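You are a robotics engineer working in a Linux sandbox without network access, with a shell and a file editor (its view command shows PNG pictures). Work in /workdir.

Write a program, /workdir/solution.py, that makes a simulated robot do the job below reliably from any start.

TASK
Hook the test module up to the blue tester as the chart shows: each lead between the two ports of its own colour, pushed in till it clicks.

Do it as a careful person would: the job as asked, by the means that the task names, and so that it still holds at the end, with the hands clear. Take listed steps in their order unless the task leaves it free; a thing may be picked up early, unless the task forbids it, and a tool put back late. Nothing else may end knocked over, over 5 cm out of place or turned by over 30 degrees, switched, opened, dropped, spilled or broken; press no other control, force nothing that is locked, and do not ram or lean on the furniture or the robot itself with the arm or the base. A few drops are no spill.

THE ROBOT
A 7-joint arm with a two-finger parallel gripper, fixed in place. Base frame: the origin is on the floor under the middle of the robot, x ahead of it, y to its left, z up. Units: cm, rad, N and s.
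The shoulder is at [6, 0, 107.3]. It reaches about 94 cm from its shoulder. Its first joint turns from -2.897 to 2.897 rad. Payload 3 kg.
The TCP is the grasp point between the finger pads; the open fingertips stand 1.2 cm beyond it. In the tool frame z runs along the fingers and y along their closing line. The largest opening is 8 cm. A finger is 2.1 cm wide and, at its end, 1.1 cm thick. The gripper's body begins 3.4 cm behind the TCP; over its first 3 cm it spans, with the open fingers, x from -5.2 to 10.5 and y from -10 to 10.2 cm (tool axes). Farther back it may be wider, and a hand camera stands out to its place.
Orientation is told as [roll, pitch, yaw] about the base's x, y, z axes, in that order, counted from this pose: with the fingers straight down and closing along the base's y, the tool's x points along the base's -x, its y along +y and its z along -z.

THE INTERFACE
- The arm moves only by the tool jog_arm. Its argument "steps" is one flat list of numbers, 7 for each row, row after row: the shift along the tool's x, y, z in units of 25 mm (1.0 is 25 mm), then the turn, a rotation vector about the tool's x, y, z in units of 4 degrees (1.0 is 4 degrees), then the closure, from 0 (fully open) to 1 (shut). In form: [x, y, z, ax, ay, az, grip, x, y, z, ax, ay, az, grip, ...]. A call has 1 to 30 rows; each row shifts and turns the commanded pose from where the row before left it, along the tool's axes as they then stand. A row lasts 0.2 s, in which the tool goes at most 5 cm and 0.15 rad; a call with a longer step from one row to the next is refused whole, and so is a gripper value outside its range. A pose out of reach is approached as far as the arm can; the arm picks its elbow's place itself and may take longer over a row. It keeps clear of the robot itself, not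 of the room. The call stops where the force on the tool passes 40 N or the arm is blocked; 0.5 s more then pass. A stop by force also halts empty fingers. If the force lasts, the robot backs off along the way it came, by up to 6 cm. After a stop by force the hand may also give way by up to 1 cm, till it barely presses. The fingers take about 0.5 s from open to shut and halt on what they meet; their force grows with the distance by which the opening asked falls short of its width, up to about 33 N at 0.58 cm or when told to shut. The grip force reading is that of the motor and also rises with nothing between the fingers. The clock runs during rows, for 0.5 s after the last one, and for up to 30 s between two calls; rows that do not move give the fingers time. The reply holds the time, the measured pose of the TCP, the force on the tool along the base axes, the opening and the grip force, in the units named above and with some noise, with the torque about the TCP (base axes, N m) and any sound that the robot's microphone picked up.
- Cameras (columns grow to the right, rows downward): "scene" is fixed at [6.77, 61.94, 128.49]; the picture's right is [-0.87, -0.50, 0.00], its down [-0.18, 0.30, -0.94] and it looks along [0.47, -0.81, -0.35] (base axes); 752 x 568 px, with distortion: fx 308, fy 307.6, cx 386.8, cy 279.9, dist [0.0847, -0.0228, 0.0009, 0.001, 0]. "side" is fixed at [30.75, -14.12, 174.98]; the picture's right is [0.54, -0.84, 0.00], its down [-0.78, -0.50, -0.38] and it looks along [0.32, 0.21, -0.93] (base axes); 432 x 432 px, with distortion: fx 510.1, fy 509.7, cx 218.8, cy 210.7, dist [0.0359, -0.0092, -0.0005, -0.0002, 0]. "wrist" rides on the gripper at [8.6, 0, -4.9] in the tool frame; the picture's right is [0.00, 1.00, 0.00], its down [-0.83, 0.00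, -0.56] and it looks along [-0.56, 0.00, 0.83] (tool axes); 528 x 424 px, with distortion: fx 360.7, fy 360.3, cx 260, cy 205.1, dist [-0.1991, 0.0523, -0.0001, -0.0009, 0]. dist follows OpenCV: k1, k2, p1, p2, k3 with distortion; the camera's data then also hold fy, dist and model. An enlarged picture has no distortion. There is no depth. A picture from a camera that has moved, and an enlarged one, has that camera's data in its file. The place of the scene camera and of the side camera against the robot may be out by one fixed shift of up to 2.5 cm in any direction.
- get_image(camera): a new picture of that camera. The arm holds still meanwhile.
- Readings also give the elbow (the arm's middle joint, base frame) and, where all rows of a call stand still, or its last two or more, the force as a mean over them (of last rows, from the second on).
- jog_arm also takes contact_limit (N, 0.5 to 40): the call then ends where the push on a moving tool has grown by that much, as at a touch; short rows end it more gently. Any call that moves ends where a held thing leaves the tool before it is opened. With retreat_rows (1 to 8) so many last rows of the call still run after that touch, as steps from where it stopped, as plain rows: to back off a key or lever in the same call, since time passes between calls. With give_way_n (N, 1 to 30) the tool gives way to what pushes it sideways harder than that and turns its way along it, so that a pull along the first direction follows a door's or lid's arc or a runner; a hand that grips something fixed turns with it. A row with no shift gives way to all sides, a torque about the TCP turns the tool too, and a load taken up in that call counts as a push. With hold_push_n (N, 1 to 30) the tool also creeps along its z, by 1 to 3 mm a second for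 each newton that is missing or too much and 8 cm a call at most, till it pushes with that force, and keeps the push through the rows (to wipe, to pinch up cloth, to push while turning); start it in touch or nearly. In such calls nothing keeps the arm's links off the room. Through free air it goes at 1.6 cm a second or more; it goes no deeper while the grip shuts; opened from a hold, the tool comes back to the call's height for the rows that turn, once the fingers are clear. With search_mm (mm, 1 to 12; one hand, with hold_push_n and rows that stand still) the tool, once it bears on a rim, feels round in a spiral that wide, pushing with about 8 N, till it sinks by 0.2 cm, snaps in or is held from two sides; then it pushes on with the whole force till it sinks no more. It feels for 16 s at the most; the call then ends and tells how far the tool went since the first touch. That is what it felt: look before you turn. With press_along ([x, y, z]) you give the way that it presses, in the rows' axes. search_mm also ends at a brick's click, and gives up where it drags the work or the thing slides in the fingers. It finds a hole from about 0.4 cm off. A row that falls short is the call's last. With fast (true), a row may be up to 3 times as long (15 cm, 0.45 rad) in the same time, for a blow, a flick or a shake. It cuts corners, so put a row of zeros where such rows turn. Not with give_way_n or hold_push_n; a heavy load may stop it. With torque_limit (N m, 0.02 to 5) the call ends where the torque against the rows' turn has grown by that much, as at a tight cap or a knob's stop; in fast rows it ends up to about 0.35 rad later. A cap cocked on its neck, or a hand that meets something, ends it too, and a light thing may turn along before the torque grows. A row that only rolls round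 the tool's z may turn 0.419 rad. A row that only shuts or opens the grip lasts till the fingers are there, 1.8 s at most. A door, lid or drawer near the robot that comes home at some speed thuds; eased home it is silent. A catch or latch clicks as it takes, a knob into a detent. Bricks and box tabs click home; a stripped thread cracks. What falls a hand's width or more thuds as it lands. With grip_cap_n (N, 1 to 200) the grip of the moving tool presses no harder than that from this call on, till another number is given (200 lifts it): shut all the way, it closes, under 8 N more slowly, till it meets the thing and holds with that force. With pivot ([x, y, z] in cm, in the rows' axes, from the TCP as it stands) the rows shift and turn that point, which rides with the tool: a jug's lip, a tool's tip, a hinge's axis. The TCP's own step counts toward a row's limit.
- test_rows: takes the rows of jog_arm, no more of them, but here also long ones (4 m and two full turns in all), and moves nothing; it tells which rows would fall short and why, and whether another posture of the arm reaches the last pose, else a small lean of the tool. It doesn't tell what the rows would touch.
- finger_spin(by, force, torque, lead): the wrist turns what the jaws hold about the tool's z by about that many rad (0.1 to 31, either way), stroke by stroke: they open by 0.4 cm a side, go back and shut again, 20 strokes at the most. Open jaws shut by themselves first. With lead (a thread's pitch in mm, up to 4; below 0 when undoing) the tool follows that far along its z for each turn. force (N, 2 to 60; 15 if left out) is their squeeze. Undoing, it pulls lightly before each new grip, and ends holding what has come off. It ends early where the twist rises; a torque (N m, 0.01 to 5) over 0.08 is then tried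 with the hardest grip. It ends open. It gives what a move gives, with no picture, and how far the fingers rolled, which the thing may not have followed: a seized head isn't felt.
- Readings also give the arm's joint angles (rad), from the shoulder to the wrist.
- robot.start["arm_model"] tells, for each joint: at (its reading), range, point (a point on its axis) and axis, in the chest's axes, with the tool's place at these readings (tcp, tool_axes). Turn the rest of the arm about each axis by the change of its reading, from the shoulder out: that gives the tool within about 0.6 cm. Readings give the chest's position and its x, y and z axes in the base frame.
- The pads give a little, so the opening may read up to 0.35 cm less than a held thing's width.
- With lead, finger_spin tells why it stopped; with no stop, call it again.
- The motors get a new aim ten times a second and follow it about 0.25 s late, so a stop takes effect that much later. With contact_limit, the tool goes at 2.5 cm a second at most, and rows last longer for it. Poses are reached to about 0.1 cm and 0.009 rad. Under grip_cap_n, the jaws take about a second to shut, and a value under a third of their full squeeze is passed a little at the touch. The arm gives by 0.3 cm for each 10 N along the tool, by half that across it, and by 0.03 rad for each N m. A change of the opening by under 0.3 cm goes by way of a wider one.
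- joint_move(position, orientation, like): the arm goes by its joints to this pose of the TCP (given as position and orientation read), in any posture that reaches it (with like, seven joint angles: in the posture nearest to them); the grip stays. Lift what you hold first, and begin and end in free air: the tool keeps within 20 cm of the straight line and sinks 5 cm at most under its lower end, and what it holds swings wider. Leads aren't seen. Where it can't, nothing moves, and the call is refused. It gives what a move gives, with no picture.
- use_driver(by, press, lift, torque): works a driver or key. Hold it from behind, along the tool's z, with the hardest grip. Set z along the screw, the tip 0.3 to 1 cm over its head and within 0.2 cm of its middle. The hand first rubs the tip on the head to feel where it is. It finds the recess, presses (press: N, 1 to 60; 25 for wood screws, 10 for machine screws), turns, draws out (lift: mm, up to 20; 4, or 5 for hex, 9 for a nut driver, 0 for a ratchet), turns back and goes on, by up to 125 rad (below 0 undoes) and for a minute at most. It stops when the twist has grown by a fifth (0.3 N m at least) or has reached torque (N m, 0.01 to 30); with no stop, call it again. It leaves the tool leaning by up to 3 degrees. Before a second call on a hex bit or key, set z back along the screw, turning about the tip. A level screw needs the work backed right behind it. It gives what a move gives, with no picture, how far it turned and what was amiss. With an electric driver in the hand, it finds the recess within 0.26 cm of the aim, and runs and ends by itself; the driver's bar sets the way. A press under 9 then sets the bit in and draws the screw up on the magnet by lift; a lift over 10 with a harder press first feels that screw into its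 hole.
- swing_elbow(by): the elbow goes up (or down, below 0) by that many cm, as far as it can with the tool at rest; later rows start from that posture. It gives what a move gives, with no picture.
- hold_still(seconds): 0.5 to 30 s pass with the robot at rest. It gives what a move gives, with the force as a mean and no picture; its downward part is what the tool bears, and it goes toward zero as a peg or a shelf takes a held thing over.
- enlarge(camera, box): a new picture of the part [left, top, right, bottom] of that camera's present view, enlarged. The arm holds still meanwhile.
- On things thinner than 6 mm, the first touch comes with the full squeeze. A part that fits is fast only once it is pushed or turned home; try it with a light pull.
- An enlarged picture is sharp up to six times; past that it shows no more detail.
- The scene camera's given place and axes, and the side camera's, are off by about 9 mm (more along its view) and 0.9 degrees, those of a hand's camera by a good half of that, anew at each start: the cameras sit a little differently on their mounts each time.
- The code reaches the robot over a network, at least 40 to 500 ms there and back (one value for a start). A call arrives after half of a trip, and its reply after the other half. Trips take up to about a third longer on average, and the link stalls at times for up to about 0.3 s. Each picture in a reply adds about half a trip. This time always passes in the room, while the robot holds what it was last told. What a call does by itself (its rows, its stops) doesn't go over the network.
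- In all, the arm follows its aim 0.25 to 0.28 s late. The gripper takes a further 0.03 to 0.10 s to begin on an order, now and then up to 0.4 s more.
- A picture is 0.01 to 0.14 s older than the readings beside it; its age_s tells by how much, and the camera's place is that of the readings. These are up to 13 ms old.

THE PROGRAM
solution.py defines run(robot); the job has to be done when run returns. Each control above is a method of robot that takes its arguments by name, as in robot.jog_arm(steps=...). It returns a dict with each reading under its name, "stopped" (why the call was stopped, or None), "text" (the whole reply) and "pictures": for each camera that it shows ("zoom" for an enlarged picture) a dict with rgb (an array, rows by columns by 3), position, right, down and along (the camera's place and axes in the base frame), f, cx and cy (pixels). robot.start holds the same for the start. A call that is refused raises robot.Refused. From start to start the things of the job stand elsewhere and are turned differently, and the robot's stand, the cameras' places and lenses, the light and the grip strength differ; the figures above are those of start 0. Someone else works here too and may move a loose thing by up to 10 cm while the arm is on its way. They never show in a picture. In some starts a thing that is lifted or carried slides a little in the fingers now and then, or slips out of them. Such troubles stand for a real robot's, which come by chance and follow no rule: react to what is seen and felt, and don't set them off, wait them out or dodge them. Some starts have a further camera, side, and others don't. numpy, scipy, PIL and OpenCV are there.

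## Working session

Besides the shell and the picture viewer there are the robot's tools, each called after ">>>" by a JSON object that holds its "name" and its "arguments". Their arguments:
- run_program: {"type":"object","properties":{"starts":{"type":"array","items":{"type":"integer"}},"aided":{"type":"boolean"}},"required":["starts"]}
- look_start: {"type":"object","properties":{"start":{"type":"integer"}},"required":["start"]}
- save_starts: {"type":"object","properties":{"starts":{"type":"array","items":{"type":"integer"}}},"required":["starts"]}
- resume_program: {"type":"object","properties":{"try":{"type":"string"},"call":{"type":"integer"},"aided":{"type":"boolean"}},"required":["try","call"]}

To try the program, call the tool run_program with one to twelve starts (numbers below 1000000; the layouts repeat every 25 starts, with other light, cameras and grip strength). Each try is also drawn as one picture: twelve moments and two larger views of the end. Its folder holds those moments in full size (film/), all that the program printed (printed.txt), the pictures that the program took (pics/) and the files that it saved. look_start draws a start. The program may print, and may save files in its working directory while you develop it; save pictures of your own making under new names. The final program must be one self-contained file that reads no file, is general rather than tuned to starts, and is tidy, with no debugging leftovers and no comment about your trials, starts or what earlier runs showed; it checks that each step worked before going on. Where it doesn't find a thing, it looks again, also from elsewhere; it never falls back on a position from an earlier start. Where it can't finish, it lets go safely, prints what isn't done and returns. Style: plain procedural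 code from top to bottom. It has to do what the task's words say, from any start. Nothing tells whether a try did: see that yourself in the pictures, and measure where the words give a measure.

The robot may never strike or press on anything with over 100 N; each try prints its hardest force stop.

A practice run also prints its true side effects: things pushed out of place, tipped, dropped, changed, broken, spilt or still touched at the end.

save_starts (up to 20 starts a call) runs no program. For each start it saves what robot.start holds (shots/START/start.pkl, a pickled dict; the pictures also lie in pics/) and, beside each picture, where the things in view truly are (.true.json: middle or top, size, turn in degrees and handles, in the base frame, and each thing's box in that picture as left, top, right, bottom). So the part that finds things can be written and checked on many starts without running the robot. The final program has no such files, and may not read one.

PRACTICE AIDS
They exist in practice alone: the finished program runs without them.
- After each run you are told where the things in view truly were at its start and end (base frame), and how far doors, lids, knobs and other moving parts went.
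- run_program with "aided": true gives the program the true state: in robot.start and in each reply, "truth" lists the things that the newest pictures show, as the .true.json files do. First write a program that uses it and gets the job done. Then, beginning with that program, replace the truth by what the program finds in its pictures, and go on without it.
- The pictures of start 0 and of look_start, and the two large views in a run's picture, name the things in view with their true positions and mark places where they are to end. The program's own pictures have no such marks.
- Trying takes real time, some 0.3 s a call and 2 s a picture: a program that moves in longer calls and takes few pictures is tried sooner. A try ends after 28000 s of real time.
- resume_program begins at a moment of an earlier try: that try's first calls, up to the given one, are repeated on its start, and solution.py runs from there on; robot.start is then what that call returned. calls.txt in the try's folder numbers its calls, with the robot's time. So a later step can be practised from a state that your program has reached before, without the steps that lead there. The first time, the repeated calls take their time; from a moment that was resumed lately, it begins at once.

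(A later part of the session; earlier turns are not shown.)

```bash
cd /workdir; cat dev/p1.py
```

```text
"""Hook the test module up to the tester: each lead between the two ports of its own colour.

Lengths are in cm, forces in N. A heading is an angle about the vertical in degrees; a tilt is
how far the fingers point ahead of straight down, away from the wrist camera.
"""
import collections
import functools
import itertools
from types import SimpleNamespace

import cv2
import numpy as np
from scipy import ndimage
from scipy.optimize import least_squares
from scipy.spatial.transform import Rotation

UP = np.array([0.0, 0.0, 1.0])
SHOULDER = np.array([6.0, 0.0, 107.3])
FINGERS_DOWN = np.diag([-1.0, 1.0, -1.0])
COLOURS = ("red", "black", "yellow", "blue")
BENCH_GREEN = np.array([112.0, 138.0, 114.0])

# The two boxes, measured from the middle of their row of ports; ports by their offset to the left.
BOX_KINDS = {
    "module": dict(width=31.0, depth=13.0, height=8.8,
                   ports=dict(red=10.5, black=3.5, yellow=-3.5, blue=-10.5)),
    "tester": dict(width=29.0, depth=15.0, height=13.0,
                   ports=dict(red=11.2, black=5.6, blue=0.0, yellow=-11.2)),
}
PORT_HEIGHT = 4.8
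DISC_RADIUS = 1.5

# A plug is an eight-sided body with a pin in front and a black boot behind.
BODY_LENGTH = 3.4
BOOT_LENGTH = 1.1
BODY_RADIUS = dict(red=1.0, black=1.0, yellow=0.85, blue=0.85)
PIN_LENGTH = dict(red=1.5, black=1.5, yellow=0.9, blue=0.9)
LEAD_RADIUS = dict(red=0.28, black=0.28, yellow=0.19, blue=0.19)
LEAD_LENGTH = 54.0

# The gripper's body and camera, outlined by edges along the tool's y: (x, z, half length).
HAND_EDGES = ((-3.1, -3.4, 10.1), (0.0, -3.4, 10.1), (3.1, -3.4, 10.1), (0.0, -6.2, 11.0), (0.0, -9.0, 11.0),
              (-3.7, -3.7, 6.5), (-3.7, -5.3, 9.7), (-4.7, -5.0, 6.5), (-5.2, -5.0, 2.0), (-5.5, -6.4, 6.5),
              (-5.6, -9.0, 7.0), (-3.3, -9.0, 10.1), (3.7, -4.5, 5.0), (3.6, -5.9, 9.5), (3.8, -9.0, 9.5),
              (7.8, -4.0, 1.5), (9.6, -5.0, 1.5), (10.6, -6.4, 1.5), (10.9, -9.0, 1.5))

# Inner ports come first, so that no plug has to be carried round a lead that already hangs from a port.
PORT_ORDER = (("module", "blue"), ("module", "yellow"), ("module", "black"), ("module", "red"),
              ("tester", "red"), ("tester", "black"), ("tester", "blue"), ("tester", "yellow"))

# The fingertips stay this far above the bench, so that a lead beside a plug is not pinched with it.
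TIP_GAP = 0.45
# A lead that runs along a box can be gripped once it lies this far from it.
GRIP_GAP = 7.8
# The hand is turned at this small tilt, where the wrist is well bent and its joints cannot flip over.
UPRIGHT = 8.0
MAP_CELL = 0.15
MOST_MOVES = 36


class GiveUp(Exception):
    """The job cannot be carried on."""


# ---------------------------------------------------------------- geometry

def ahead(heading):
    return np.array([np.cos(np.radians(heading)), np.sin(np.radians(heading)), 0.0])


def leftward(heading):
    return ahead(heading + 90.0)


def heading_of(vector):
    return float(np.degrees(np.arctan2(vector[1], vector[0])))


def wrap(angle):
    return (angle + 180.0) % 360.0 - 180.0


def frame(heading, rise=0.0):
    """Axes (ahead, left, up) of something with this heading whose nose is raised by `rise`."""
    (cos, level), (sin, steep) = np.cos(np.radians([heading, rise])), np.sin(np.radians([heading, rise]))
    return np.array([[cos * level, -sin, -cos * steep], [sin * level, cos, -sin * steep], [steep, 0.0, level]])


def hand_axes(heading, tilt, lean=0.0):
    """Tool axes; `lean` raises the hand's left end."""
    cos, sin = np.cos(np.radians(lean)), np.sin(np.radians(lean))
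    return frame(heading) @ np.array([[1, 0, 0], [0, cos, -sin], [0, sin, cos]]) @ frame(0.0, tilt) @ FINGERS_DOWN


# ---------------------------------------------------------------- the arm

def take_reading(job, reply):
    job.reply = reply
    job.tcp = np.array(reply["position"], float)
    job.axes = Rotation.from_euler("xyz", reply["orientation"]).as_matrix() @ FINGERS_DOWN
    job.joints = np.array(reply["joint angles"], float)
    job.snaps += sum(line.count("snap") + line.count("click")
                     for line in reply["text"].splitlines() if line.startswith("heard"))


def send_rows(job, rows, **options):
    """Run rows of jog_arm; returns False if they were stopped."""
    for first in range(0, len(rows), 30):
        steps = [float(value) for row in rows[first:first + 30] for value in row]
        take_reading(job, job.robot.jog_arm(steps=steps, **options))
        if job.reply["stopped"]:
            if not options: print('  STOP', job.reply['stopped'][:150], job.tcp, job.joints)  # DBG
            job.aim = (job.tcp, job.axes)
            return False
    return True


def follow(job, poses, step=4.0, **options):
    """Move in straight lines through (position, axes) poses; returns whether the last was reached."""
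    rows = []
    for position, axes in poses:
        shift = position - job.aim[0]
        turn = Rotation.from_matrix(job.aim[1].T @ axes).as_rotvec()
        count = int(max(np.linalg.norm(shift) / step, np.linalg.norm(turn) / 0.12)) + 1
        for row in range(count):
            now = job.aim[1] @ Rotation.from_rotvec(turn * row / count).as_matrix()
            rows.append([*(now.T @ shift / count / 2.5), *(np.degrees(turn) / count / 4.0), job.grip])
        job.aim = (np.array(position, float), axes)
    if not send_rows(job, rows, **options):
        return False
    turn_left = Rotation.from_matrix(job.axes.T @ job.aim[1]).magnitude()
    if np.linalg.norm(job.aim[0] - job.tcp) > 1.2 or turn_left > 0.06:
        print('  SHORT', (job.aim[0]-job.tcp).round(1), round(turn_left,2), job.joints)  # DBG
        job.aim = (job.tcp, job.axes)
        return False
    return True


def go(job, position, axes, step=4.0, **options):
    return follow(job, [(position, axes)], step, **options)


def trim(job, position, axes, tolerance=0.06):
    """Take out the small error that is left between the measured pose and the wanted one."""
    for _ in range(3):
        turn_left = Rotation.from_matrix(job.axes.T @ axes).magnitude()
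        if np.linalg.norm(position - job.tcp) < tolerance and turn_left < 0.012:
            return
        share = 0.75
        turn = Rotation.from_matrix(job.axes.T @ axes).as_rotvec()
        job.aim = (position - share * (position - job.tcp),
                   axes @ Rotation.from_rotvec(-share * turn).as_matrix())
        go(job, position, axes)


def set_opening(job, width):
    job.grip = float(np.clip(1.0 - width / 8.0, 0.0, 1.0))
    send_rows(job, [[0, 0, 0, 0, 0, 0, job.grip]])


def arm_pose(job, joints):
    """TCP, tool axes and Jacobian that the arm's model gives for these joint angles."""
    model = job.robot.start["arm_model"]
    turn, shift, axes, points = np.eye(3), np.zeros(3), [], []
    for angle, rest, point, axis in zip(joints, model["at"], model["point"], model["axis"]):
        axes.append(turn @ axis)
        points.append(turn @ point + shift)
        joint = cv2.Rodrigues(np.array(axis) * (angle - rest))[0]
        shift = shift + turn @ (point - joint @ point)
        turn = turn @ joint
    tcp = turn @ model["tcp"] + shift
    jacobian = np.vstack([np.cross(axes, tcp - np.array(points)).T, 30.0 * np.array(axes).T])
    return tcp + job.robot.start["chest position"], turn @ np.array(model["tool_axes"]).T, jacobian


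def bearing_of(position):
    """The heading of a place as seen from the shoulder."""
    return heading_of(position - SHOULDER)


def wrist_angle(position, axes):
    """Roughly where the last joint stands in this pose, in degrees."""
    return wrap(bearing_of(position) - heading_of(axes[:, 1]) + 135.0) - 45.0


def posture_for(job, position, axes):
    """Joint angles with the elbow up that reach the pose with some room to spare, or None."""
    low, high = (np.array(job.robot.start["arm_model"]["range"]) + [0.1, -0.1]).T
    high[1], low[2], high[2], low[3] = 1.35, -1.3, 1.3, 0.62
    joints = np.array([np.radians(bearing_of(position)), 0.6, 0.0, 1.9, 0.0, 0.6, np.radians(wrist_angle(position, axes))])
    for _ in range(25):
        joints = np.clip(joints, low, high)
        tcp, tool, jacobian = arm_pose(job, joints)
        error = np.r_[position - tcp, 30.0 * cv2.Rodrigues(axes @ tool.T)[0].ravel()]
        if np.linalg.norm(error) < 0.1:
            return joints
        freedom = np.array([1.0, 1.0, 0.3, 1.0, 1.0, 1.0, 1.0])
        for _ in range(2):
            free = jacobian * freedom
            change = freedom * (free.T @ np.linalg.solve(free @ free.T + 0.5 * np.eye(6), error))
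            freedom[((joints <= low) & (change < 0)) | ((joints >= high) & (change > 0))] = 0.0
        joints = joints + change * min(1.0, 0.4 / (np.abs(change).max() + 1e-9))
    return None


def travel(job, position, axes):
    """Go to a pose high over the bench and leave the arm in its plain elbow-up posture."""
    joints = posture_for(job, position, axes)
    if joints is None:
        return False
    orientation = Rotation.from_matrix(axes @ FINGERS_DOWN).as_euler("xyz")
    try:
        take_reading(job, job.robot.joint_move(position=position.tolist(), orientation=orientation.tolist(),
                                               like=joints.tolist()))
    except job.robot.Refused:
        return go(job, position, axes)
    job.aim = (job.tcp, job.axes)
    if job.reply['stopped']: print('  TRAVEL STOP', job.reply['stopped'][:150], job.tcp, position.round(1))  # DBG
    return not job.reply["stopped"]


# ---------------------------------------------------------------- the wrist camera

def photograph(job):
    """A wrist picture, white-balanced on the green bench, with a map for each lead colour."""
    take_reading(job, job.robot.hold_still(seconds=0.6))
    view = develop(job.robot.get_image(camera="wrist")["pictures"]["wrist"])
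    view.tcp, view.tool, view.opening = job.tcp, job.axes, job.reply["opening"]
    return view


def develop(picture):
    rgb = cv2.GaussianBlur(picture["rgb"].astype(np.float32), (0, 0), 0.6)
    r, g, b = rgb.transpose(2, 0, 1)
    green = (g > 1.07 * r) & (g > 1.05 * b) & (b > 0.55 * g) & (r > 0.55 * g) & (g > 40)
    if green.mean() > 0.08:
        rgb = rgb * (BENCH_GREEN / np.median(rgb[green], axis=0)).astype(np.float32)
    r, g, b = rgb.transpose(2, 0, 1)
    total = r + g + b + 6.0
    greenness = (g - (r + b) / 2) / total
    chroma = (rgb.max(2) - rgb.min(2)) / total
    maps = dict(red=ramp((r - g) / total, 0.12, 0.32),
                yellow=ramp((np.minimum(r, g) - b) / total, 0.10, 0.22) * ramp((r - g) / total, 0.24, 0.16),
                blue=ramp((b - np.maximum(r, g)) / total, 0.03, 0.15),
                black=(ramp(greenness * total, 14, 7) * ramp(greenness, 0.068, 0.05)
                       * ramp(total, 470, 400) * ramp(chroma, 0.19, 0.13)))
    bench = ramp(greenness, 0.025, 0.05) * ramp(chroma, 0.2, 0.15) * (g > r) * (g > b)
    lens = np.array([[picture["f"], 0, picture["cx"]], [0, picture["fy"], picture["cy"]], [0, 0, 1.0]])
    return SimpleNamespace(rgb=rgb, maps=maps, bench=bench, lens=lens, dist=np.array(picture["dist"], float),
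                           place=np.array(picture["position"], float),
                           axes=np.stack([picture["right"], picture["down"], picture["along"]], axis=1))


def ramp(values, zero_at, one_at):
    return np.clip((values - zero_at) / (one_at - zero_at), 0.0, 1.0)


def camera_pose(view, mount):
    """Place and axes of the camera, corrected by how it really sits on its mount."""
    return view.place + view.axes @ mount[:3], view.axes @ cv2.Rodrigues(mount[3:6])[0]


def project(view, mount, points):
    place, axes = camera_pose(view, mount)
    local = (points - place) @ axes
    flat = local[..., :2] / np.maximum(local[..., 2:], 0.5)
    x, y = flat[..., 0], flat[..., 1]
    k1, k2, p1, p2, k3 = view.dist
    r2 = np.minimum(x * x + y * y, 2.0)
    radial = 1 + r2 * (k1 + r2 * (k2 + r2 * k3))
    column = x * radial + 2 * p1 * x * y + p2 * (r2 + 2 * x * x)
    row = y * radial + 2 * p2 * x * y + p1 * (r2 + 2 * y * y)
    return np.stack([column, row], axis=-1) * np.diag(view.lens)[:2] + view.lens[:2, 2]


def sight_lines(view, mount, pixels):
    place, axes = camera_pose(view, mount)
    flat = cv2.undistortPoints(np.array(pixels, float).reshape(-1, 1, 2), view.lens, view.dist)[:, 0]
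    return place, np.c_[flat, np.ones(len(flat))] @ axes.T


def look_at(job, target, heading, tilt, distance, mover=go):
    """Put the target in the middle of the picture from this distance and photograph it."""
    axes = hand_axes(heading, tilt)
    position = target - axes @ (job.camera_place + distance * job.camera_along)
    if posture_for(job, position, axes) is None or not mover(job, position, axes):
        return None
    return photograph(job)


# ---------------------------------------------------------------- finding the boxes

def find_discs(view):
    """The coloured rings round the ports, as (colour, middle pixel, long axis in pixels)."""
    discs = []
    rows, columns = view.bench.shape
    for colour in ("red", "yellow", "blue"):
        mask = view.maps[colour] > 0.5
        for outline in cv2.findContours(mask.astype(np.uint8), cv2.RETR_LIST, cv2.CHAIN_APPROX_NONE)[0]:
            moments = cv2.moments(outline)
            left, top, width, height = cv2.boundingRect(outline)
            is_hole = cv2.contourArea(outline, oriented=True) > 0
            if is_hole or moments["m00"] < 45 or min(left, top, columns - left - width, rows - top - height) < 2:
                continue
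            short, long = sorted(cv2.fitEllipse(outline)[1])
            misfit = abs(moments["m00"] / (np.pi / 4 * short * long) - 1)
            solidity = moments["m00"] / cv2.contourArea(cv2.convexHull(outline))
            if short < 0.35 * long or misfit > 0.04 or solidity < 1 - 1.1 / np.sqrt(moments["m00"]):
                continue
            middle = np.array([moments["m10"], moments["m01"]]) / moments["m00"]
            brightness = view.rgb[top:top + height, left:left + width].max(2)
            inner = view.rgb[round(middle[1]), round(middle[0])].max()
            if inner < 0.85 * np.median(brightness[mask[top:top + height, left:left + width]]):
                discs.append((colour, middle, long + 1.0))
    return discs


def port_place(box, colour):
    return box.middle + BOX_KINDS[box.kind]["ports"][colour] * leftward(box.heading)


def find_box(view, mount, kind):
    """A box from one picture: three rings on a level line with the spacing of its ports."""
    discs = find_discs(view)
    colours = ("red", "yellow", "blue")
    offsets = np.array([BOX_KINDS[kind]["ports"][colour] for colour in colours])
    best, best_misfit = None, 0.45
    for trio in itertools.product(*[[disc for disc in discs if disc[0] == colour] for colour in colours]):
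        place, lines = sight_lines(view, mount, [disc[1] for disc in trio])
        if lines[:, 2].max() > -0.1:
            continue
        unit_drop = lines / -lines[:, 2:]
        slope, middle = np.polyfit(offsets, unit_drop, 1)
        drop = 1 / np.linalg.norm(slope)
        misfit = drop * np.abs(unit_drop - middle - np.outer(offsets, slope)).max()
        radii = np.array([disc[2] for disc in trio]) * drop / -lines[:, 2] / view.lens[0, 0] / 2
        heading = heading_of(slope) - 90.0
        if misfit < best_misfit and abs(radii.mean() / DISC_RADIUS - 1) < 0.15 and middle @ ahead(heading) > 0:
            best = SimpleNamespace(kind=kind, middle=place + drop * middle, heading=heading)
            best_misfit = misfit
    return best


def disc_middle(view, mount, box, colour):
    """Where the middle of the area of a port's ring should lie in the picture."""
    turn = np.linspace(0, 2 * np.pi, 12, endpoint=False)[:, None]
    rim = port_place(box, colour) + DISC_RADIUS * (np.cos(turn) * leftward(box.heading) + np.sin(turn) * UP)
    pixels = project(view, mount, rim)
    following = np.roll(pixels, 1, axis=0)
    areas = pixels[:, 0] * following[:, 1] - pixels[:, 1] * following[:, 0]
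    return areas @ (pixels + following) / (3 * areas.sum())


def match_discs(job, view, reach):
    """Pair the rings in a picture with the ports that lie within `reach` of them."""
    matches = []
    for colour, middle, size in find_discs(view):
        for box in job.boxes.values():
            if np.linalg.norm(disc_middle(view, job.mount, box, colour) - middle) < size * reach / (2 * DISC_RADIUS):
                matches.append((view, box.kind, colour, middle))
    return matches


def adjust(job, matches):
    """Fit the camera's mount and the boxes to the rings seen; returns the error left, in pixels."""
    kinds = list(job.boxes)

    def unpack(values):
        return {kind: SimpleNamespace(kind=kind, middle=part[:3], heading=part[3])
                for kind, part in zip(kinds, values[6:].reshape(-1, 4))}

    def errors(values):
        boxes = unpack(values)
        pixels = [disc_middle(view, values[:6], boxes[kind], colour) - middle for view, kind, colour, middle in matches]
        return np.r_[np.ravel(pixels), 0.3 * values[:3], 15.0 * values[3:6], 0.01 * (values[6:] - first[6:])]

    first = np.concatenate([job.mount] + [np.r_[box.middle, box.heading] for box in job.boxes.values()])
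    fit = least_squares(errors, first, loss="soft_l1", f_scale=0.4, x_scale="jac")
    job.mount, job.boxes = fit.x[:6], unpack(fit.x)
    return float(np.median(np.linalg.norm(fit.fun[:2 * len(matches)].reshape(-1, 2), axis=1)))


def search_boxes(job):
    """Look round from above until both boxes have been seen."""
    bearing = bearing_of(job.tcp)
    shoulder = np.r_[SHOULDER[:2], job.tcp[2]]
    for radius, rise, tilt in ((38.0, 0.0, 8.0), (46.0, -3.0, 16.0), (32.0, 8.0, 4.0)):
        for swing in (0, 25, -25, 50, -50, 80, -80):
            heading = bearing + swing
            if job.boxes and swing:
                known = next(iter(job.boxes.values()))
                other = known.middle + leftward(known.heading) * (30.0 if known.kind == "tester" else -30.0)
                heading = bearing_of(other) + 0.2 * swing
            if not travel(job, shoulder + radius * ahead(heading) + rise * UP, hand_axes(heading, tilt)):
                continue
            view = photograph(job)
            for kind in BOX_KINDS:
                box = job.boxes.get(kind) or find_box(view, job.mount, kind)
                if box:
                    job.boxes[kind] = box
            if len(job.boxes) == 2:
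                return
    raise GiveUp("the module and the tester were not both found")


def set_station(job):
    """The bench's height, and the place and heading of the two boxes taken together."""
    job.centre = np.mean([box.middle for box in job.boxes.values()], axis=0) - PORT_HEIGHT * UP
    job.heading = heading_of(sum(ahead(box.heading) for box in job.boxes.values()))
    job.bench = job.centre[2]


def measure_boxes(job):
    """Photograph both rows of ports from several sides to fix them and the camera's mount."""
    matches = []
    rounds = (((0, 5, 36.0), (35, 18, 27.0), (-35, 18, 27.0), (0, 28, 22.0)),
              ((20, 0, 32.0), (-20, 25, 25.0)))
    for stations in rounds:
        for kind in BOX_KINDS:
            for swing, tilt, distance in stations:
                box = job.boxes[kind]
                view = look_at(job, box.middle + 2.0 * UP, box.heading + swing, tilt, distance,
                               travel if tilt < 10 else go)
                if view is None:
                    continue
                if not any(match[1] == kind for match in matches):
                    job.boxes[kind] = find_box(view, job.mount, kind) or box
                matches += match_discs(job, view, 3.0)
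                error = adjust(job, matches) if matches else np.inf
            go(job, job.tcp + 10.0 * UP, job.axes)
        counts = [sum(match[1] == kind for match in matches) for kind in BOX_KINDS]
        print('DBG calib', counts, round(error, 3), [(b.middle.round(2), round(b.heading, 2)) for b in job.boxes.values()])  # DBG
        if min(counts) >= 7 and error < 0.6:
            set_station(job)
            return
    raise GiveUp("the ports could not be measured")
```

```bash
cd /workdir; cat dev/p2.py
```

```text
# ---------------------------------------------------------------- finding the plugs

def sample(image, pixels):
    """Values of an image at fractional (column, row) places; 0 outside it."""
    return ndimage.map_coordinates(image, [pixels[..., 1], pixels[..., 0]], order=1, mode="constant")


def make_plug(colour, middle, heading, rise=0.0, in_port=False):
    return SimpleNamespace(colour=colour, middle=np.array(middle, float), heading=heading, rise=rise,
                           in_port=in_port, seen=True, covered=False)


def plug_points(plug, points):
    return plug.middle + np.array(points, float) @ frame(plug.heading, plug.rise).T


def seated_plug(job, kind, colour):
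    box = job.boxes[kind]
    return make_plug(colour, port_place(box, colour) - BODY_LENGTH / 2 * ahead(box.heading), box.heading, in_port=True)


def ports_in_use(job, colour):
    return [port_place(box, colour) for box in job.boxes.values() if (box.kind, colour) in job.seated]


def plug_block(plug):
    """A plug with its pin and boot as a block: (middle, axes, low corner, high corner)."""
    radius = BODY_RADIUS[plug.colour]
    tail = BOOT_LENGTH + 0.7 * plug.in_port
    return (plug.middle, frame(plug.heading), np.array([-BODY_LENGTH / 2 - tail, -radius, -radius]),
            np.array([BODY_LENGTH / 2 + PIN_LENGTH[plug.colour], radius, radius]))


def body_and_pin(plug):
    """A loose plug as two blocks; its boot gives way and is left out."""
    middle, axes, low, high = plug_block(plug)
    return [(middle, axes, low + [0.8, 0.0, 0.0], np.r_[BODY_LENGTH / 2, high[1:]]),
            (middle, axes, np.array([0.0, -0.45, -0.3]), np.array([high[0], 0.45, 0.3]))]


def box_block(box):
    size = BOX_KINDS[box.kind]
    return (box.middle, frame(box.heading), np.array([0.0, -size["width"] / 2, -PORT_HEIGHT]),
            np.array([size["depth"], size["width"] / 2, size["height"] - PORT_HEIGHT]))


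def fixed_blocks(job):
    """The boxes and the plugs that sit in them."""
    return [box_block(box) for box in job.boxes.values()] + [plug_block(seated_plug(job, *port)) for port in job.seated]


def body_corners(colour):
    turn = np.radians(np.arange(22.5, 360, 45))
    radius = BODY_RADIUS[colour] / np.cos(np.radians(22.5))
    half = BODY_LENGTH / 2
    rings = ((-half, 0.76), (-half + 0.3, 1.0), (half - 0.1, 1.0), (half, 0.92))
    return np.array([[x, radius * scale * np.cos(a), radius * scale * np.sin(a)] for x, scale in rings for a in turn])


def outline_edges(job, view, plug, reach):
    """Points on the outline of a plug's body, each with its outward normal in the picture and
    the pixel within `reach` where its colour ends; also the share of points that found one."""
    corners = body_corners(plug.colour)
    pixels = project(view, job.mount, plug_points(plug, corners))
    hull = cv2.convexHull(pixels.astype(np.float32), returnPoints=False)[:, 0]
    scale = view.lens[0, 0] / np.linalg.norm(plug.middle - view.place)
    points, normals = [], []
    for a, b in zip(hull, np.roll(hull, -1)):
        edge = pixels[b] - pixels[a]
        normal = np.array([edge[1], -edge[0]]) / (np.linalg.norm(edge) + 1e-9)
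        normal *= np.sign(normal @ (pixels[a] - pixels.mean(0)))
        count = int(np.linalg.norm(edge) / scale / 0.2 + 0.5)
        for share in (np.arange(count) + 0.5) / max(count, 1):
            points.append(corners[a] + share * (corners[b] - corners[a]))
            normals.append(normal)
    if not points:
        return np.zeros((0, 3)), np.zeros((0, 2)), np.zeros((0, 2)), 0.0
    points, normals = np.array(points), np.array(normals)
    spots = project(view, job.mount, plug_points(plug, points))
    tail = project(view, job.mount, plug_points(plug, [[-BODY_LENGTH / 2 - x, 0, 0] for x in (0.1, 0.5, 1.0, 1.6)]))
    open_side = np.linalg.norm(spots[:, None] - tail, axis=2).min(1) > 0.68 * scale
    if plug.in_port:
        open_side &= points[:, 0] < 0.7
    points, normals, spots = points[open_side], normals[open_side], spots[open_side]
    offsets = np.linspace(-1, 1, 25) * max(reach * scale, 2.0)
    profile = sample(view.maps[plug.colour], spots[:, None] + offsets[:, None] * normals[:, None]) - 0.5
    falls = (profile[:, :-1] > 0) & (profile[:, 1:] <= 0)
    nearest = np.where(falls, np.abs(offsets[:-1] + offsets[1:]), np.inf).argmin(1)
    each = np.arange(len(spots))
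    inner, outer = profile[each, nearest], profile[each, nearest + 1]
    depth = offsets[nearest] + (offsets[1] - offsets[0]) * inner / np.maximum(inner - outer, 1e-6)
    edges = spots + depth[:, None] * normals
    rows, columns = view.bench.shape
    found = falls.any(1) & (edges > 1.5).all(1) & (edges < [columns - 2.5, rows - 2.5]).all(1)
    share = np.sum(found & (np.abs(depth) < 0.1 * scale + 0.7)) / max(len(spots), 1)
    return points[found], normals[found], edges[found], share


def fit_plug(job, views, guess, slack=(5.0, 5.0, 0.02, 90.0, 0.3)):
    """Fit a plug's body to its outline in the pictures.

    `slack` says how far it may well be from the guess: ahead, left, up, in heading and in rise.
    The result's quality is the share of its outline that lies on an edge, in the worst picture.
    """
    axes = frame(guess.heading)

    def moved(values):
        return make_plug(guess.colour, guess.middle + axes @ values[:3], guess.heading + values[3],
                         guess.rise + values[4], guess.in_port)

    def errors(values):
        plug = moved(values)
        parts = [values / slack]
        for view, (points, normals, edges, _) in zip(views, found):
            gap = np.sum((project(view, job.mount, plug_points(plug, points)) - edges) * normals, axis=1)
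            gap *= np.linalg.norm(guess.middle - view.place) / view.lens[0, 0] / 0.08
            parts.append(0.5 * gap / (1 + gap * gap) ** 0.3)
        return np.concatenate(parts)

    values = np.zeros(5)
    for reach in (0.8, 0.6, 0.4, 0.25):
        found = [outline_edges(job, view, moved(values), reach) for view in views]
        values = least_squares(errors, values, x_scale=[0.1, 0.1, 0.1, 3, 3], max_nfev=6).x
    plug = moved(values)
    plug.quality = min(outline_edges(job, view, plug, 0.25)[3] for view in views)
    return plug


def port_is_empty(job, view, port):
    """Whether the picture shows the bench where the rear of a plug in this port would be."""
    body = [[x, y, 0.0] for x in (-1.4, -0.9, -0.4) for y in (-0.4, 0.0, 0.4)]
    return sample(view.bench, project(view, job.mount, plug_points(seated_plug(job, *port), body))).mean() > 0.5


def tail_evidence(job, view, plug):
    """How much the picture shows a boot and a lead behind this plug rather than in front of it."""
    evidence = 0.0
    for way in (-1, 1):
        def seen(image, distances, height):
            points = [[way * (BODY_LENGTH / 2 + x), y, height] for x in distances for y in (-0.2, 0.0, 0.2)]
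            return sample(image, project(view, job.mount, plug_points(plug, points))).reshape(-1, 3)
        evidence -= way * (seen(view.maps["black"], (0.5, 0.7, 0.9), 0.35).mean()
                           + seen(view.maps[plug.colour], (1.5, 1.9, 2.3), 0.0).max(1).mean())
    return evidence


def open_bench(job, view):
    """Mask of the pixels that show the bench top or something loose on it."""
    outlines = cv2.findContours(cv2.erode((view.bench > 0.5).astype(np.uint8), np.ones((5, 5), np.uint8)),
                                cv2.RETR_EXTERNAL, cv2.CHAIN_APPROX_SIMPLE)[0]
    outlines = [outline for outline in outlines if cv2.contourArea(outline) > 600]
    mask = np.zeros(view.bench.shape, np.uint8)
    if outlines:
        cv2.fillConvexPoly(mask, cv2.convexHull(np.vstack(outlines)), 1)
    rows, columns = np.mgrid[0:mask.shape[0]:2, 0:mask.shape[1]:2]
    place, lines = sight_lines(view, job.mount, np.c_[columns.ravel(), rows.ravel()])
    hidden = lines[:, 2] > -0.1
    for middle, axes, low, high in fixed_blocks(job):
        start, way = (place - middle) @ axes, lines @ axes + 1e-9
        first, second = (low - 0.2 - start) / way, (high + 0.2 - start) / way
        enter, leave = np.minimum(first, second).max(1), np.maximum(first, second).min(1)
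        hidden |= (enter < leave) & (leave > 0)
    hidden = cv2.resize(hidden.reshape(rows.shape).astype(np.uint8), mask.shape[::-1], interpolation=cv2.INTER_NEAREST)
    for side in (-1, 1):
        finger = [[x, side * (view.opening / 2 + y), z] for x in (-1.4, 1.4) for y, z in ((-0.3, 1.5), (1.5, 1.5), (-0.3, -3.4), (3.0, -3.4))]
        pixels = project(view, job.mount, view.tcp + np.array(finger) @ view.tool.T)
        cv2.fillConvexPoly(mask, cv2.convexHull(pixels.astype(np.int32)), 0)
    return mask * (1 - hidden)


def map_points(job, height):
    """The cells of the bench map, which lies in front of the boxes, as places in the room."""
    forward, left = np.meshgrid(np.arange(-48, 16, MAP_CELL), np.arange(-66, 66, MAP_CELL), indexing="ij")
    return job.centre + forward[..., None] * ahead(job.heading) + left[..., None] * leftward(job.heading) + height * UP


def map_cells(job, points):
    local = (np.array(points) - job.centre) @ frame(job.heading)
    return np.stack([local[..., 1] + 66, local[..., 0] + 48], axis=-1) / MAP_CELL


def on_map(job, image, points):
    return sample(image, map_cells(job, points))


def flatten(job, view, height):
    """The picture's colour maps, and how well each cell is seen, laid on a level plane."""
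    points = map_points(job, height)
    pixels = project(view, job.mount, points).astype(np.float32)
    layers = {name: cv2.remap(image.astype(np.float32) * view.usable, pixels, None, cv2.INTER_LINEAR)
              for name, image in {**view.leads, "bench": view.bench, "seen": view.usable}.items()}
    offset = points - view.place
    distance = np.linalg.norm(offset, axis=2)
    layers["seen"] = (layers["seen"] > 0.99) * (offset @ view.axes[:, 2] > 0.6 * distance) / distance
    return layers


def is_covered(job, view, plug):
    """Whether a lead of another colour lies across the plug's body or pin."""
    radius = BODY_RADIUS[plug.colour]
    top = [[x, y, radius] for x in np.arange(-1.3, 1.4, 0.2) for y in (-0.3, 0.0, 0.3)]
    pixels = project(view, job.mount, plug_points(plug, top))
    own = sample(view.maps[plug.colour], pixels)
    other = np.max([sample(view.maps[colour], pixels) for colour in COLOURS if colour != plug.colour], axis=0)
    return bool(np.sum((own < 0.4) & (other > 0.6)) >= 4)


def find_plugs(job, view, colours):
    """The loose plugs of these colours that one picture shows."""
    layers = flatten(job, view, 1.0)
    points = map_points(job, 1.0)
    plugs = []
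    for colour in colours:
        solid = ((layers[colour] > 0.5) & (layers["seen"] > 0)).astype(np.uint8)
        bridged = cv2.morphologyEx(solid, cv2.MORPH_CLOSE, cv2.getStructuringElement(cv2.MORPH_ELLIPSE, (9, 9)))
        solid |= bridged & (layers["bench"] < 0.5)
        thickness = cv2.distanceTransform(solid, cv2.DIST_L2, 5) * MAP_CELL
        cores, count = ndimage.label(thickness > 0.62 * BODY_RADIUS[colour] + 0.05)
        for core in range(1, count + 1):
            cells = points[cores == core]
            if not 12 <= len(cells) <= 600:
                continue
            middle = cells.mean(0)
            middle[2] = job.bench + BODY_RADIUS[colour]
            longest = heading_of(np.linalg.svd(cells - cells.mean(0), full_matrices=False)[2][0])
            fits = []
            for turns in ((0, 180), (45, 90, 135, 225, 270, 315)):
                if not any(fit.quality > 0.7 for fit in fits):
                    fits += [fit_plug(job, [view], make_plug(colour, middle, longest + turn)) for turn in turns]
            for fit in fits:
                fit.tail = tail_evidence(job, view, fit)
            plug = max(fits, key=lambda fit: fit.quality + 0.25 * fit.tail)
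            if plug.quality > 0.5 and plug.tail > 0:
                plug.score = plug.quality + 0.25 * plug.tail - 0.005 * np.linalg.norm(plug.middle - view.place)
                plug.covered = is_covered(job, view, plug)
                plugs.append(plug)
    return plugs


def map_hanging_leads(job, views, colour):
    """Map of where a lead may hang in the air on its way down from a port."""
    ground = map_points(job, 0.0)[::2, ::2]
    hanging = np.zeros(ground.shape[:2], np.float32)
    ports = ports_in_use(job, colour)
    if ports:
        distance = np.min([np.linalg.norm((ground - port)[..., :2], axis=2) for port in ports], axis=0)
        for height in np.arange(1.0, 5.3, 0.5):
            near = (distance < 27.0 - 3.2 * height) & (distance > 12.0 - 3.0 * height)
            shown, denied = 0.0, 0.0
            for view in views:
                pixels = project(view, job.mount, ground[near] + height * UP)
                usable = sample(view.usable, pixels)
                shown = np.maximum(shown, usable * sample(view.leads[colour], pixels))
                denied = np.maximum(denied, usable * sample(view.bare, pixels))
            hanging[near] = np.maximum(hanging[near], shown * (1 - denied))
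    hanging = cv2.morphologyEx(hanging, cv2.MORPH_CLOSE, np.ones((3, 3)))
    return cv2.resize(hanging, job.map["seen"].shape[::-1])


def read_bench(job, views):
    """Merge pictures into maps of the leads and a list of the loose plugs; returns whether all were found."""
    wanted = {colour: sum((kind, colour) not in job.seated for kind in BOX_KINDS) for colour in COLOURS}
    for view in views:
        if not hasattr(view, "plugs"):
            view.usable = open_bench(job, view).astype(np.float32)
            view.leads = {**view.maps, "black": cv2.morphologyEx(view.maps["black"], cv2.MORPH_OPEN, np.ones((3, 3)))}
            view.bare = cv2.erode(view.bench.astype(np.float32), np.ones((3, 3)))
            view.flat = flatten(job, view, 0.3)
            view.plugs = find_plugs(job, view, [colour for colour in COLOURS if wanted[colour]])
    nearest = np.argmax([view.flat["seen"] for view in views], axis=0)
    job.map = {name: np.choose(nearest, [view.flat[name] for view in views]) for name in views[0].flat}
    hanging = {colour: map_hanging_leads(job, views, colour) for colour in COLOURS}
    job.others_lying, job.others_hanging = ({colour: np.max([maps[other] for other in COLOURS if other != colour], axis=0)
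                                             for colour in COLOURS} for maps in (job.map, hanging))
    top = np.zeros(job.map["seen"].shape, np.uint8)
    cv2.fillConvexPoly(top, cv2.convexHull(cv2.findNonZero((job.map["seen"] > 0).astype(np.uint8))), 1)
    job.inland = cv2.distanceTransform(top, cv2.DIST_L2, 5) * MAP_CELL
    job.plugs = []
    for plug in sorted((plug for view in views for plug in view.plugs), key=lambda plug: -plug.score):
        same = [other for other in job.plugs if other.colour == plug.colour]
        if len(same) < wanted[plug.colour] and all(np.linalg.norm(other.middle - plug.middle) > 2.0 for other in same):
            job.plugs.append(plug)
    return len(job.plugs) == sum(wanted.values())


def map_box_feet(job):
    """Map of the strip along the front of each box, where a lead is lost in its shadow."""
    feet = np.zeros(job.inland.shape, np.uint8)
    for box in job.boxes.values():
        half = BOX_KINDS[box.kind]["width"] / 2
        ends = map_cells(job, box.middle + np.array([[-0.4, -half, 0.0], [-0.4, half, 0.0]]) @ frame(box.heading).T)
        cv2.line(feet, *ends.round().astype(int).tolist(), 1, 4)
    return feet


def trace_lead(job, plug):
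    """Places one cm apart along the lead, from a plug's boot on, each with the lead's heading there."""
    place = plug.middle - (BODY_LENGTH / 2 + BOOT_LENGTH) * ahead(plug.heading)
    heading = plug.heading + 180.0
    image = np.maximum(cv2.GaussianBlur(job.map[plug.colour], (0, 0), 1.0), 0.3 * map_box_feet(job))
    turns = np.arange(-36.0, 37.0, 3.0)
    path, lost = [(place, heading)], 0
    while len(path) < 45 and lost < 6:
        ways = np.array([ahead(heading + turn) for turn in turns])
        along = on_map(job, image, place + ways[:, None] * np.array([0.7, 1.0, 1.4, 1.9, 2.5])[:, None])
        scores = along.mean(1) - 0.003 * np.abs(turns)
        best = scores.argmax()
        lost = lost + 1 if scores[best] < 0.25 else 0
        place, heading = place + ways[best], heading + turns[best]
        path.append((place, heading))
    return path[:len(path) - lost]


def guess_plug(job, colour):
    """A stand-in for a plug that is out of sight, put where its lead was seen last, or None."""
    lead = cv2.dilate(job.map[colour], np.ones((3, 3)))[::3, ::3] > 0.5
    pieces, count = ndimage.label(cv2.dilate(lead.astype(np.uint8), np.ones((7, 7))))
    if not count:
        return None
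    near = pieces == np.bincount(pieces[lead]).argmax()
    lead &= near
    points = map_points(job, BODY_RADIUS[colour])[::3, ::3]
    other_ends = [plug.middle for plug in job.plugs if plug.colour == colour] + ports_in_use(job, colour)
    distance = np.where(lead, np.linalg.norm(points - (other_ends + [job.centre])[0], axis=2), np.inf)
    reached, steps = distance == distance.min(), np.zeros(lead.shape)
    for _ in range(300):
        steps += ~reached
        reached = ndimage.binary_dilation(reached, mask=near)
    end, before = (points[lead & (steps >= steps[lead].max() - span)].mean(0) for span in (2, 14))
    heading = heading_of(end - before)
    plug = make_plug(colour, end - BODY_LENGTH / 2 * ahead(heading), heading)
    plug.seen = False
    return plug
```

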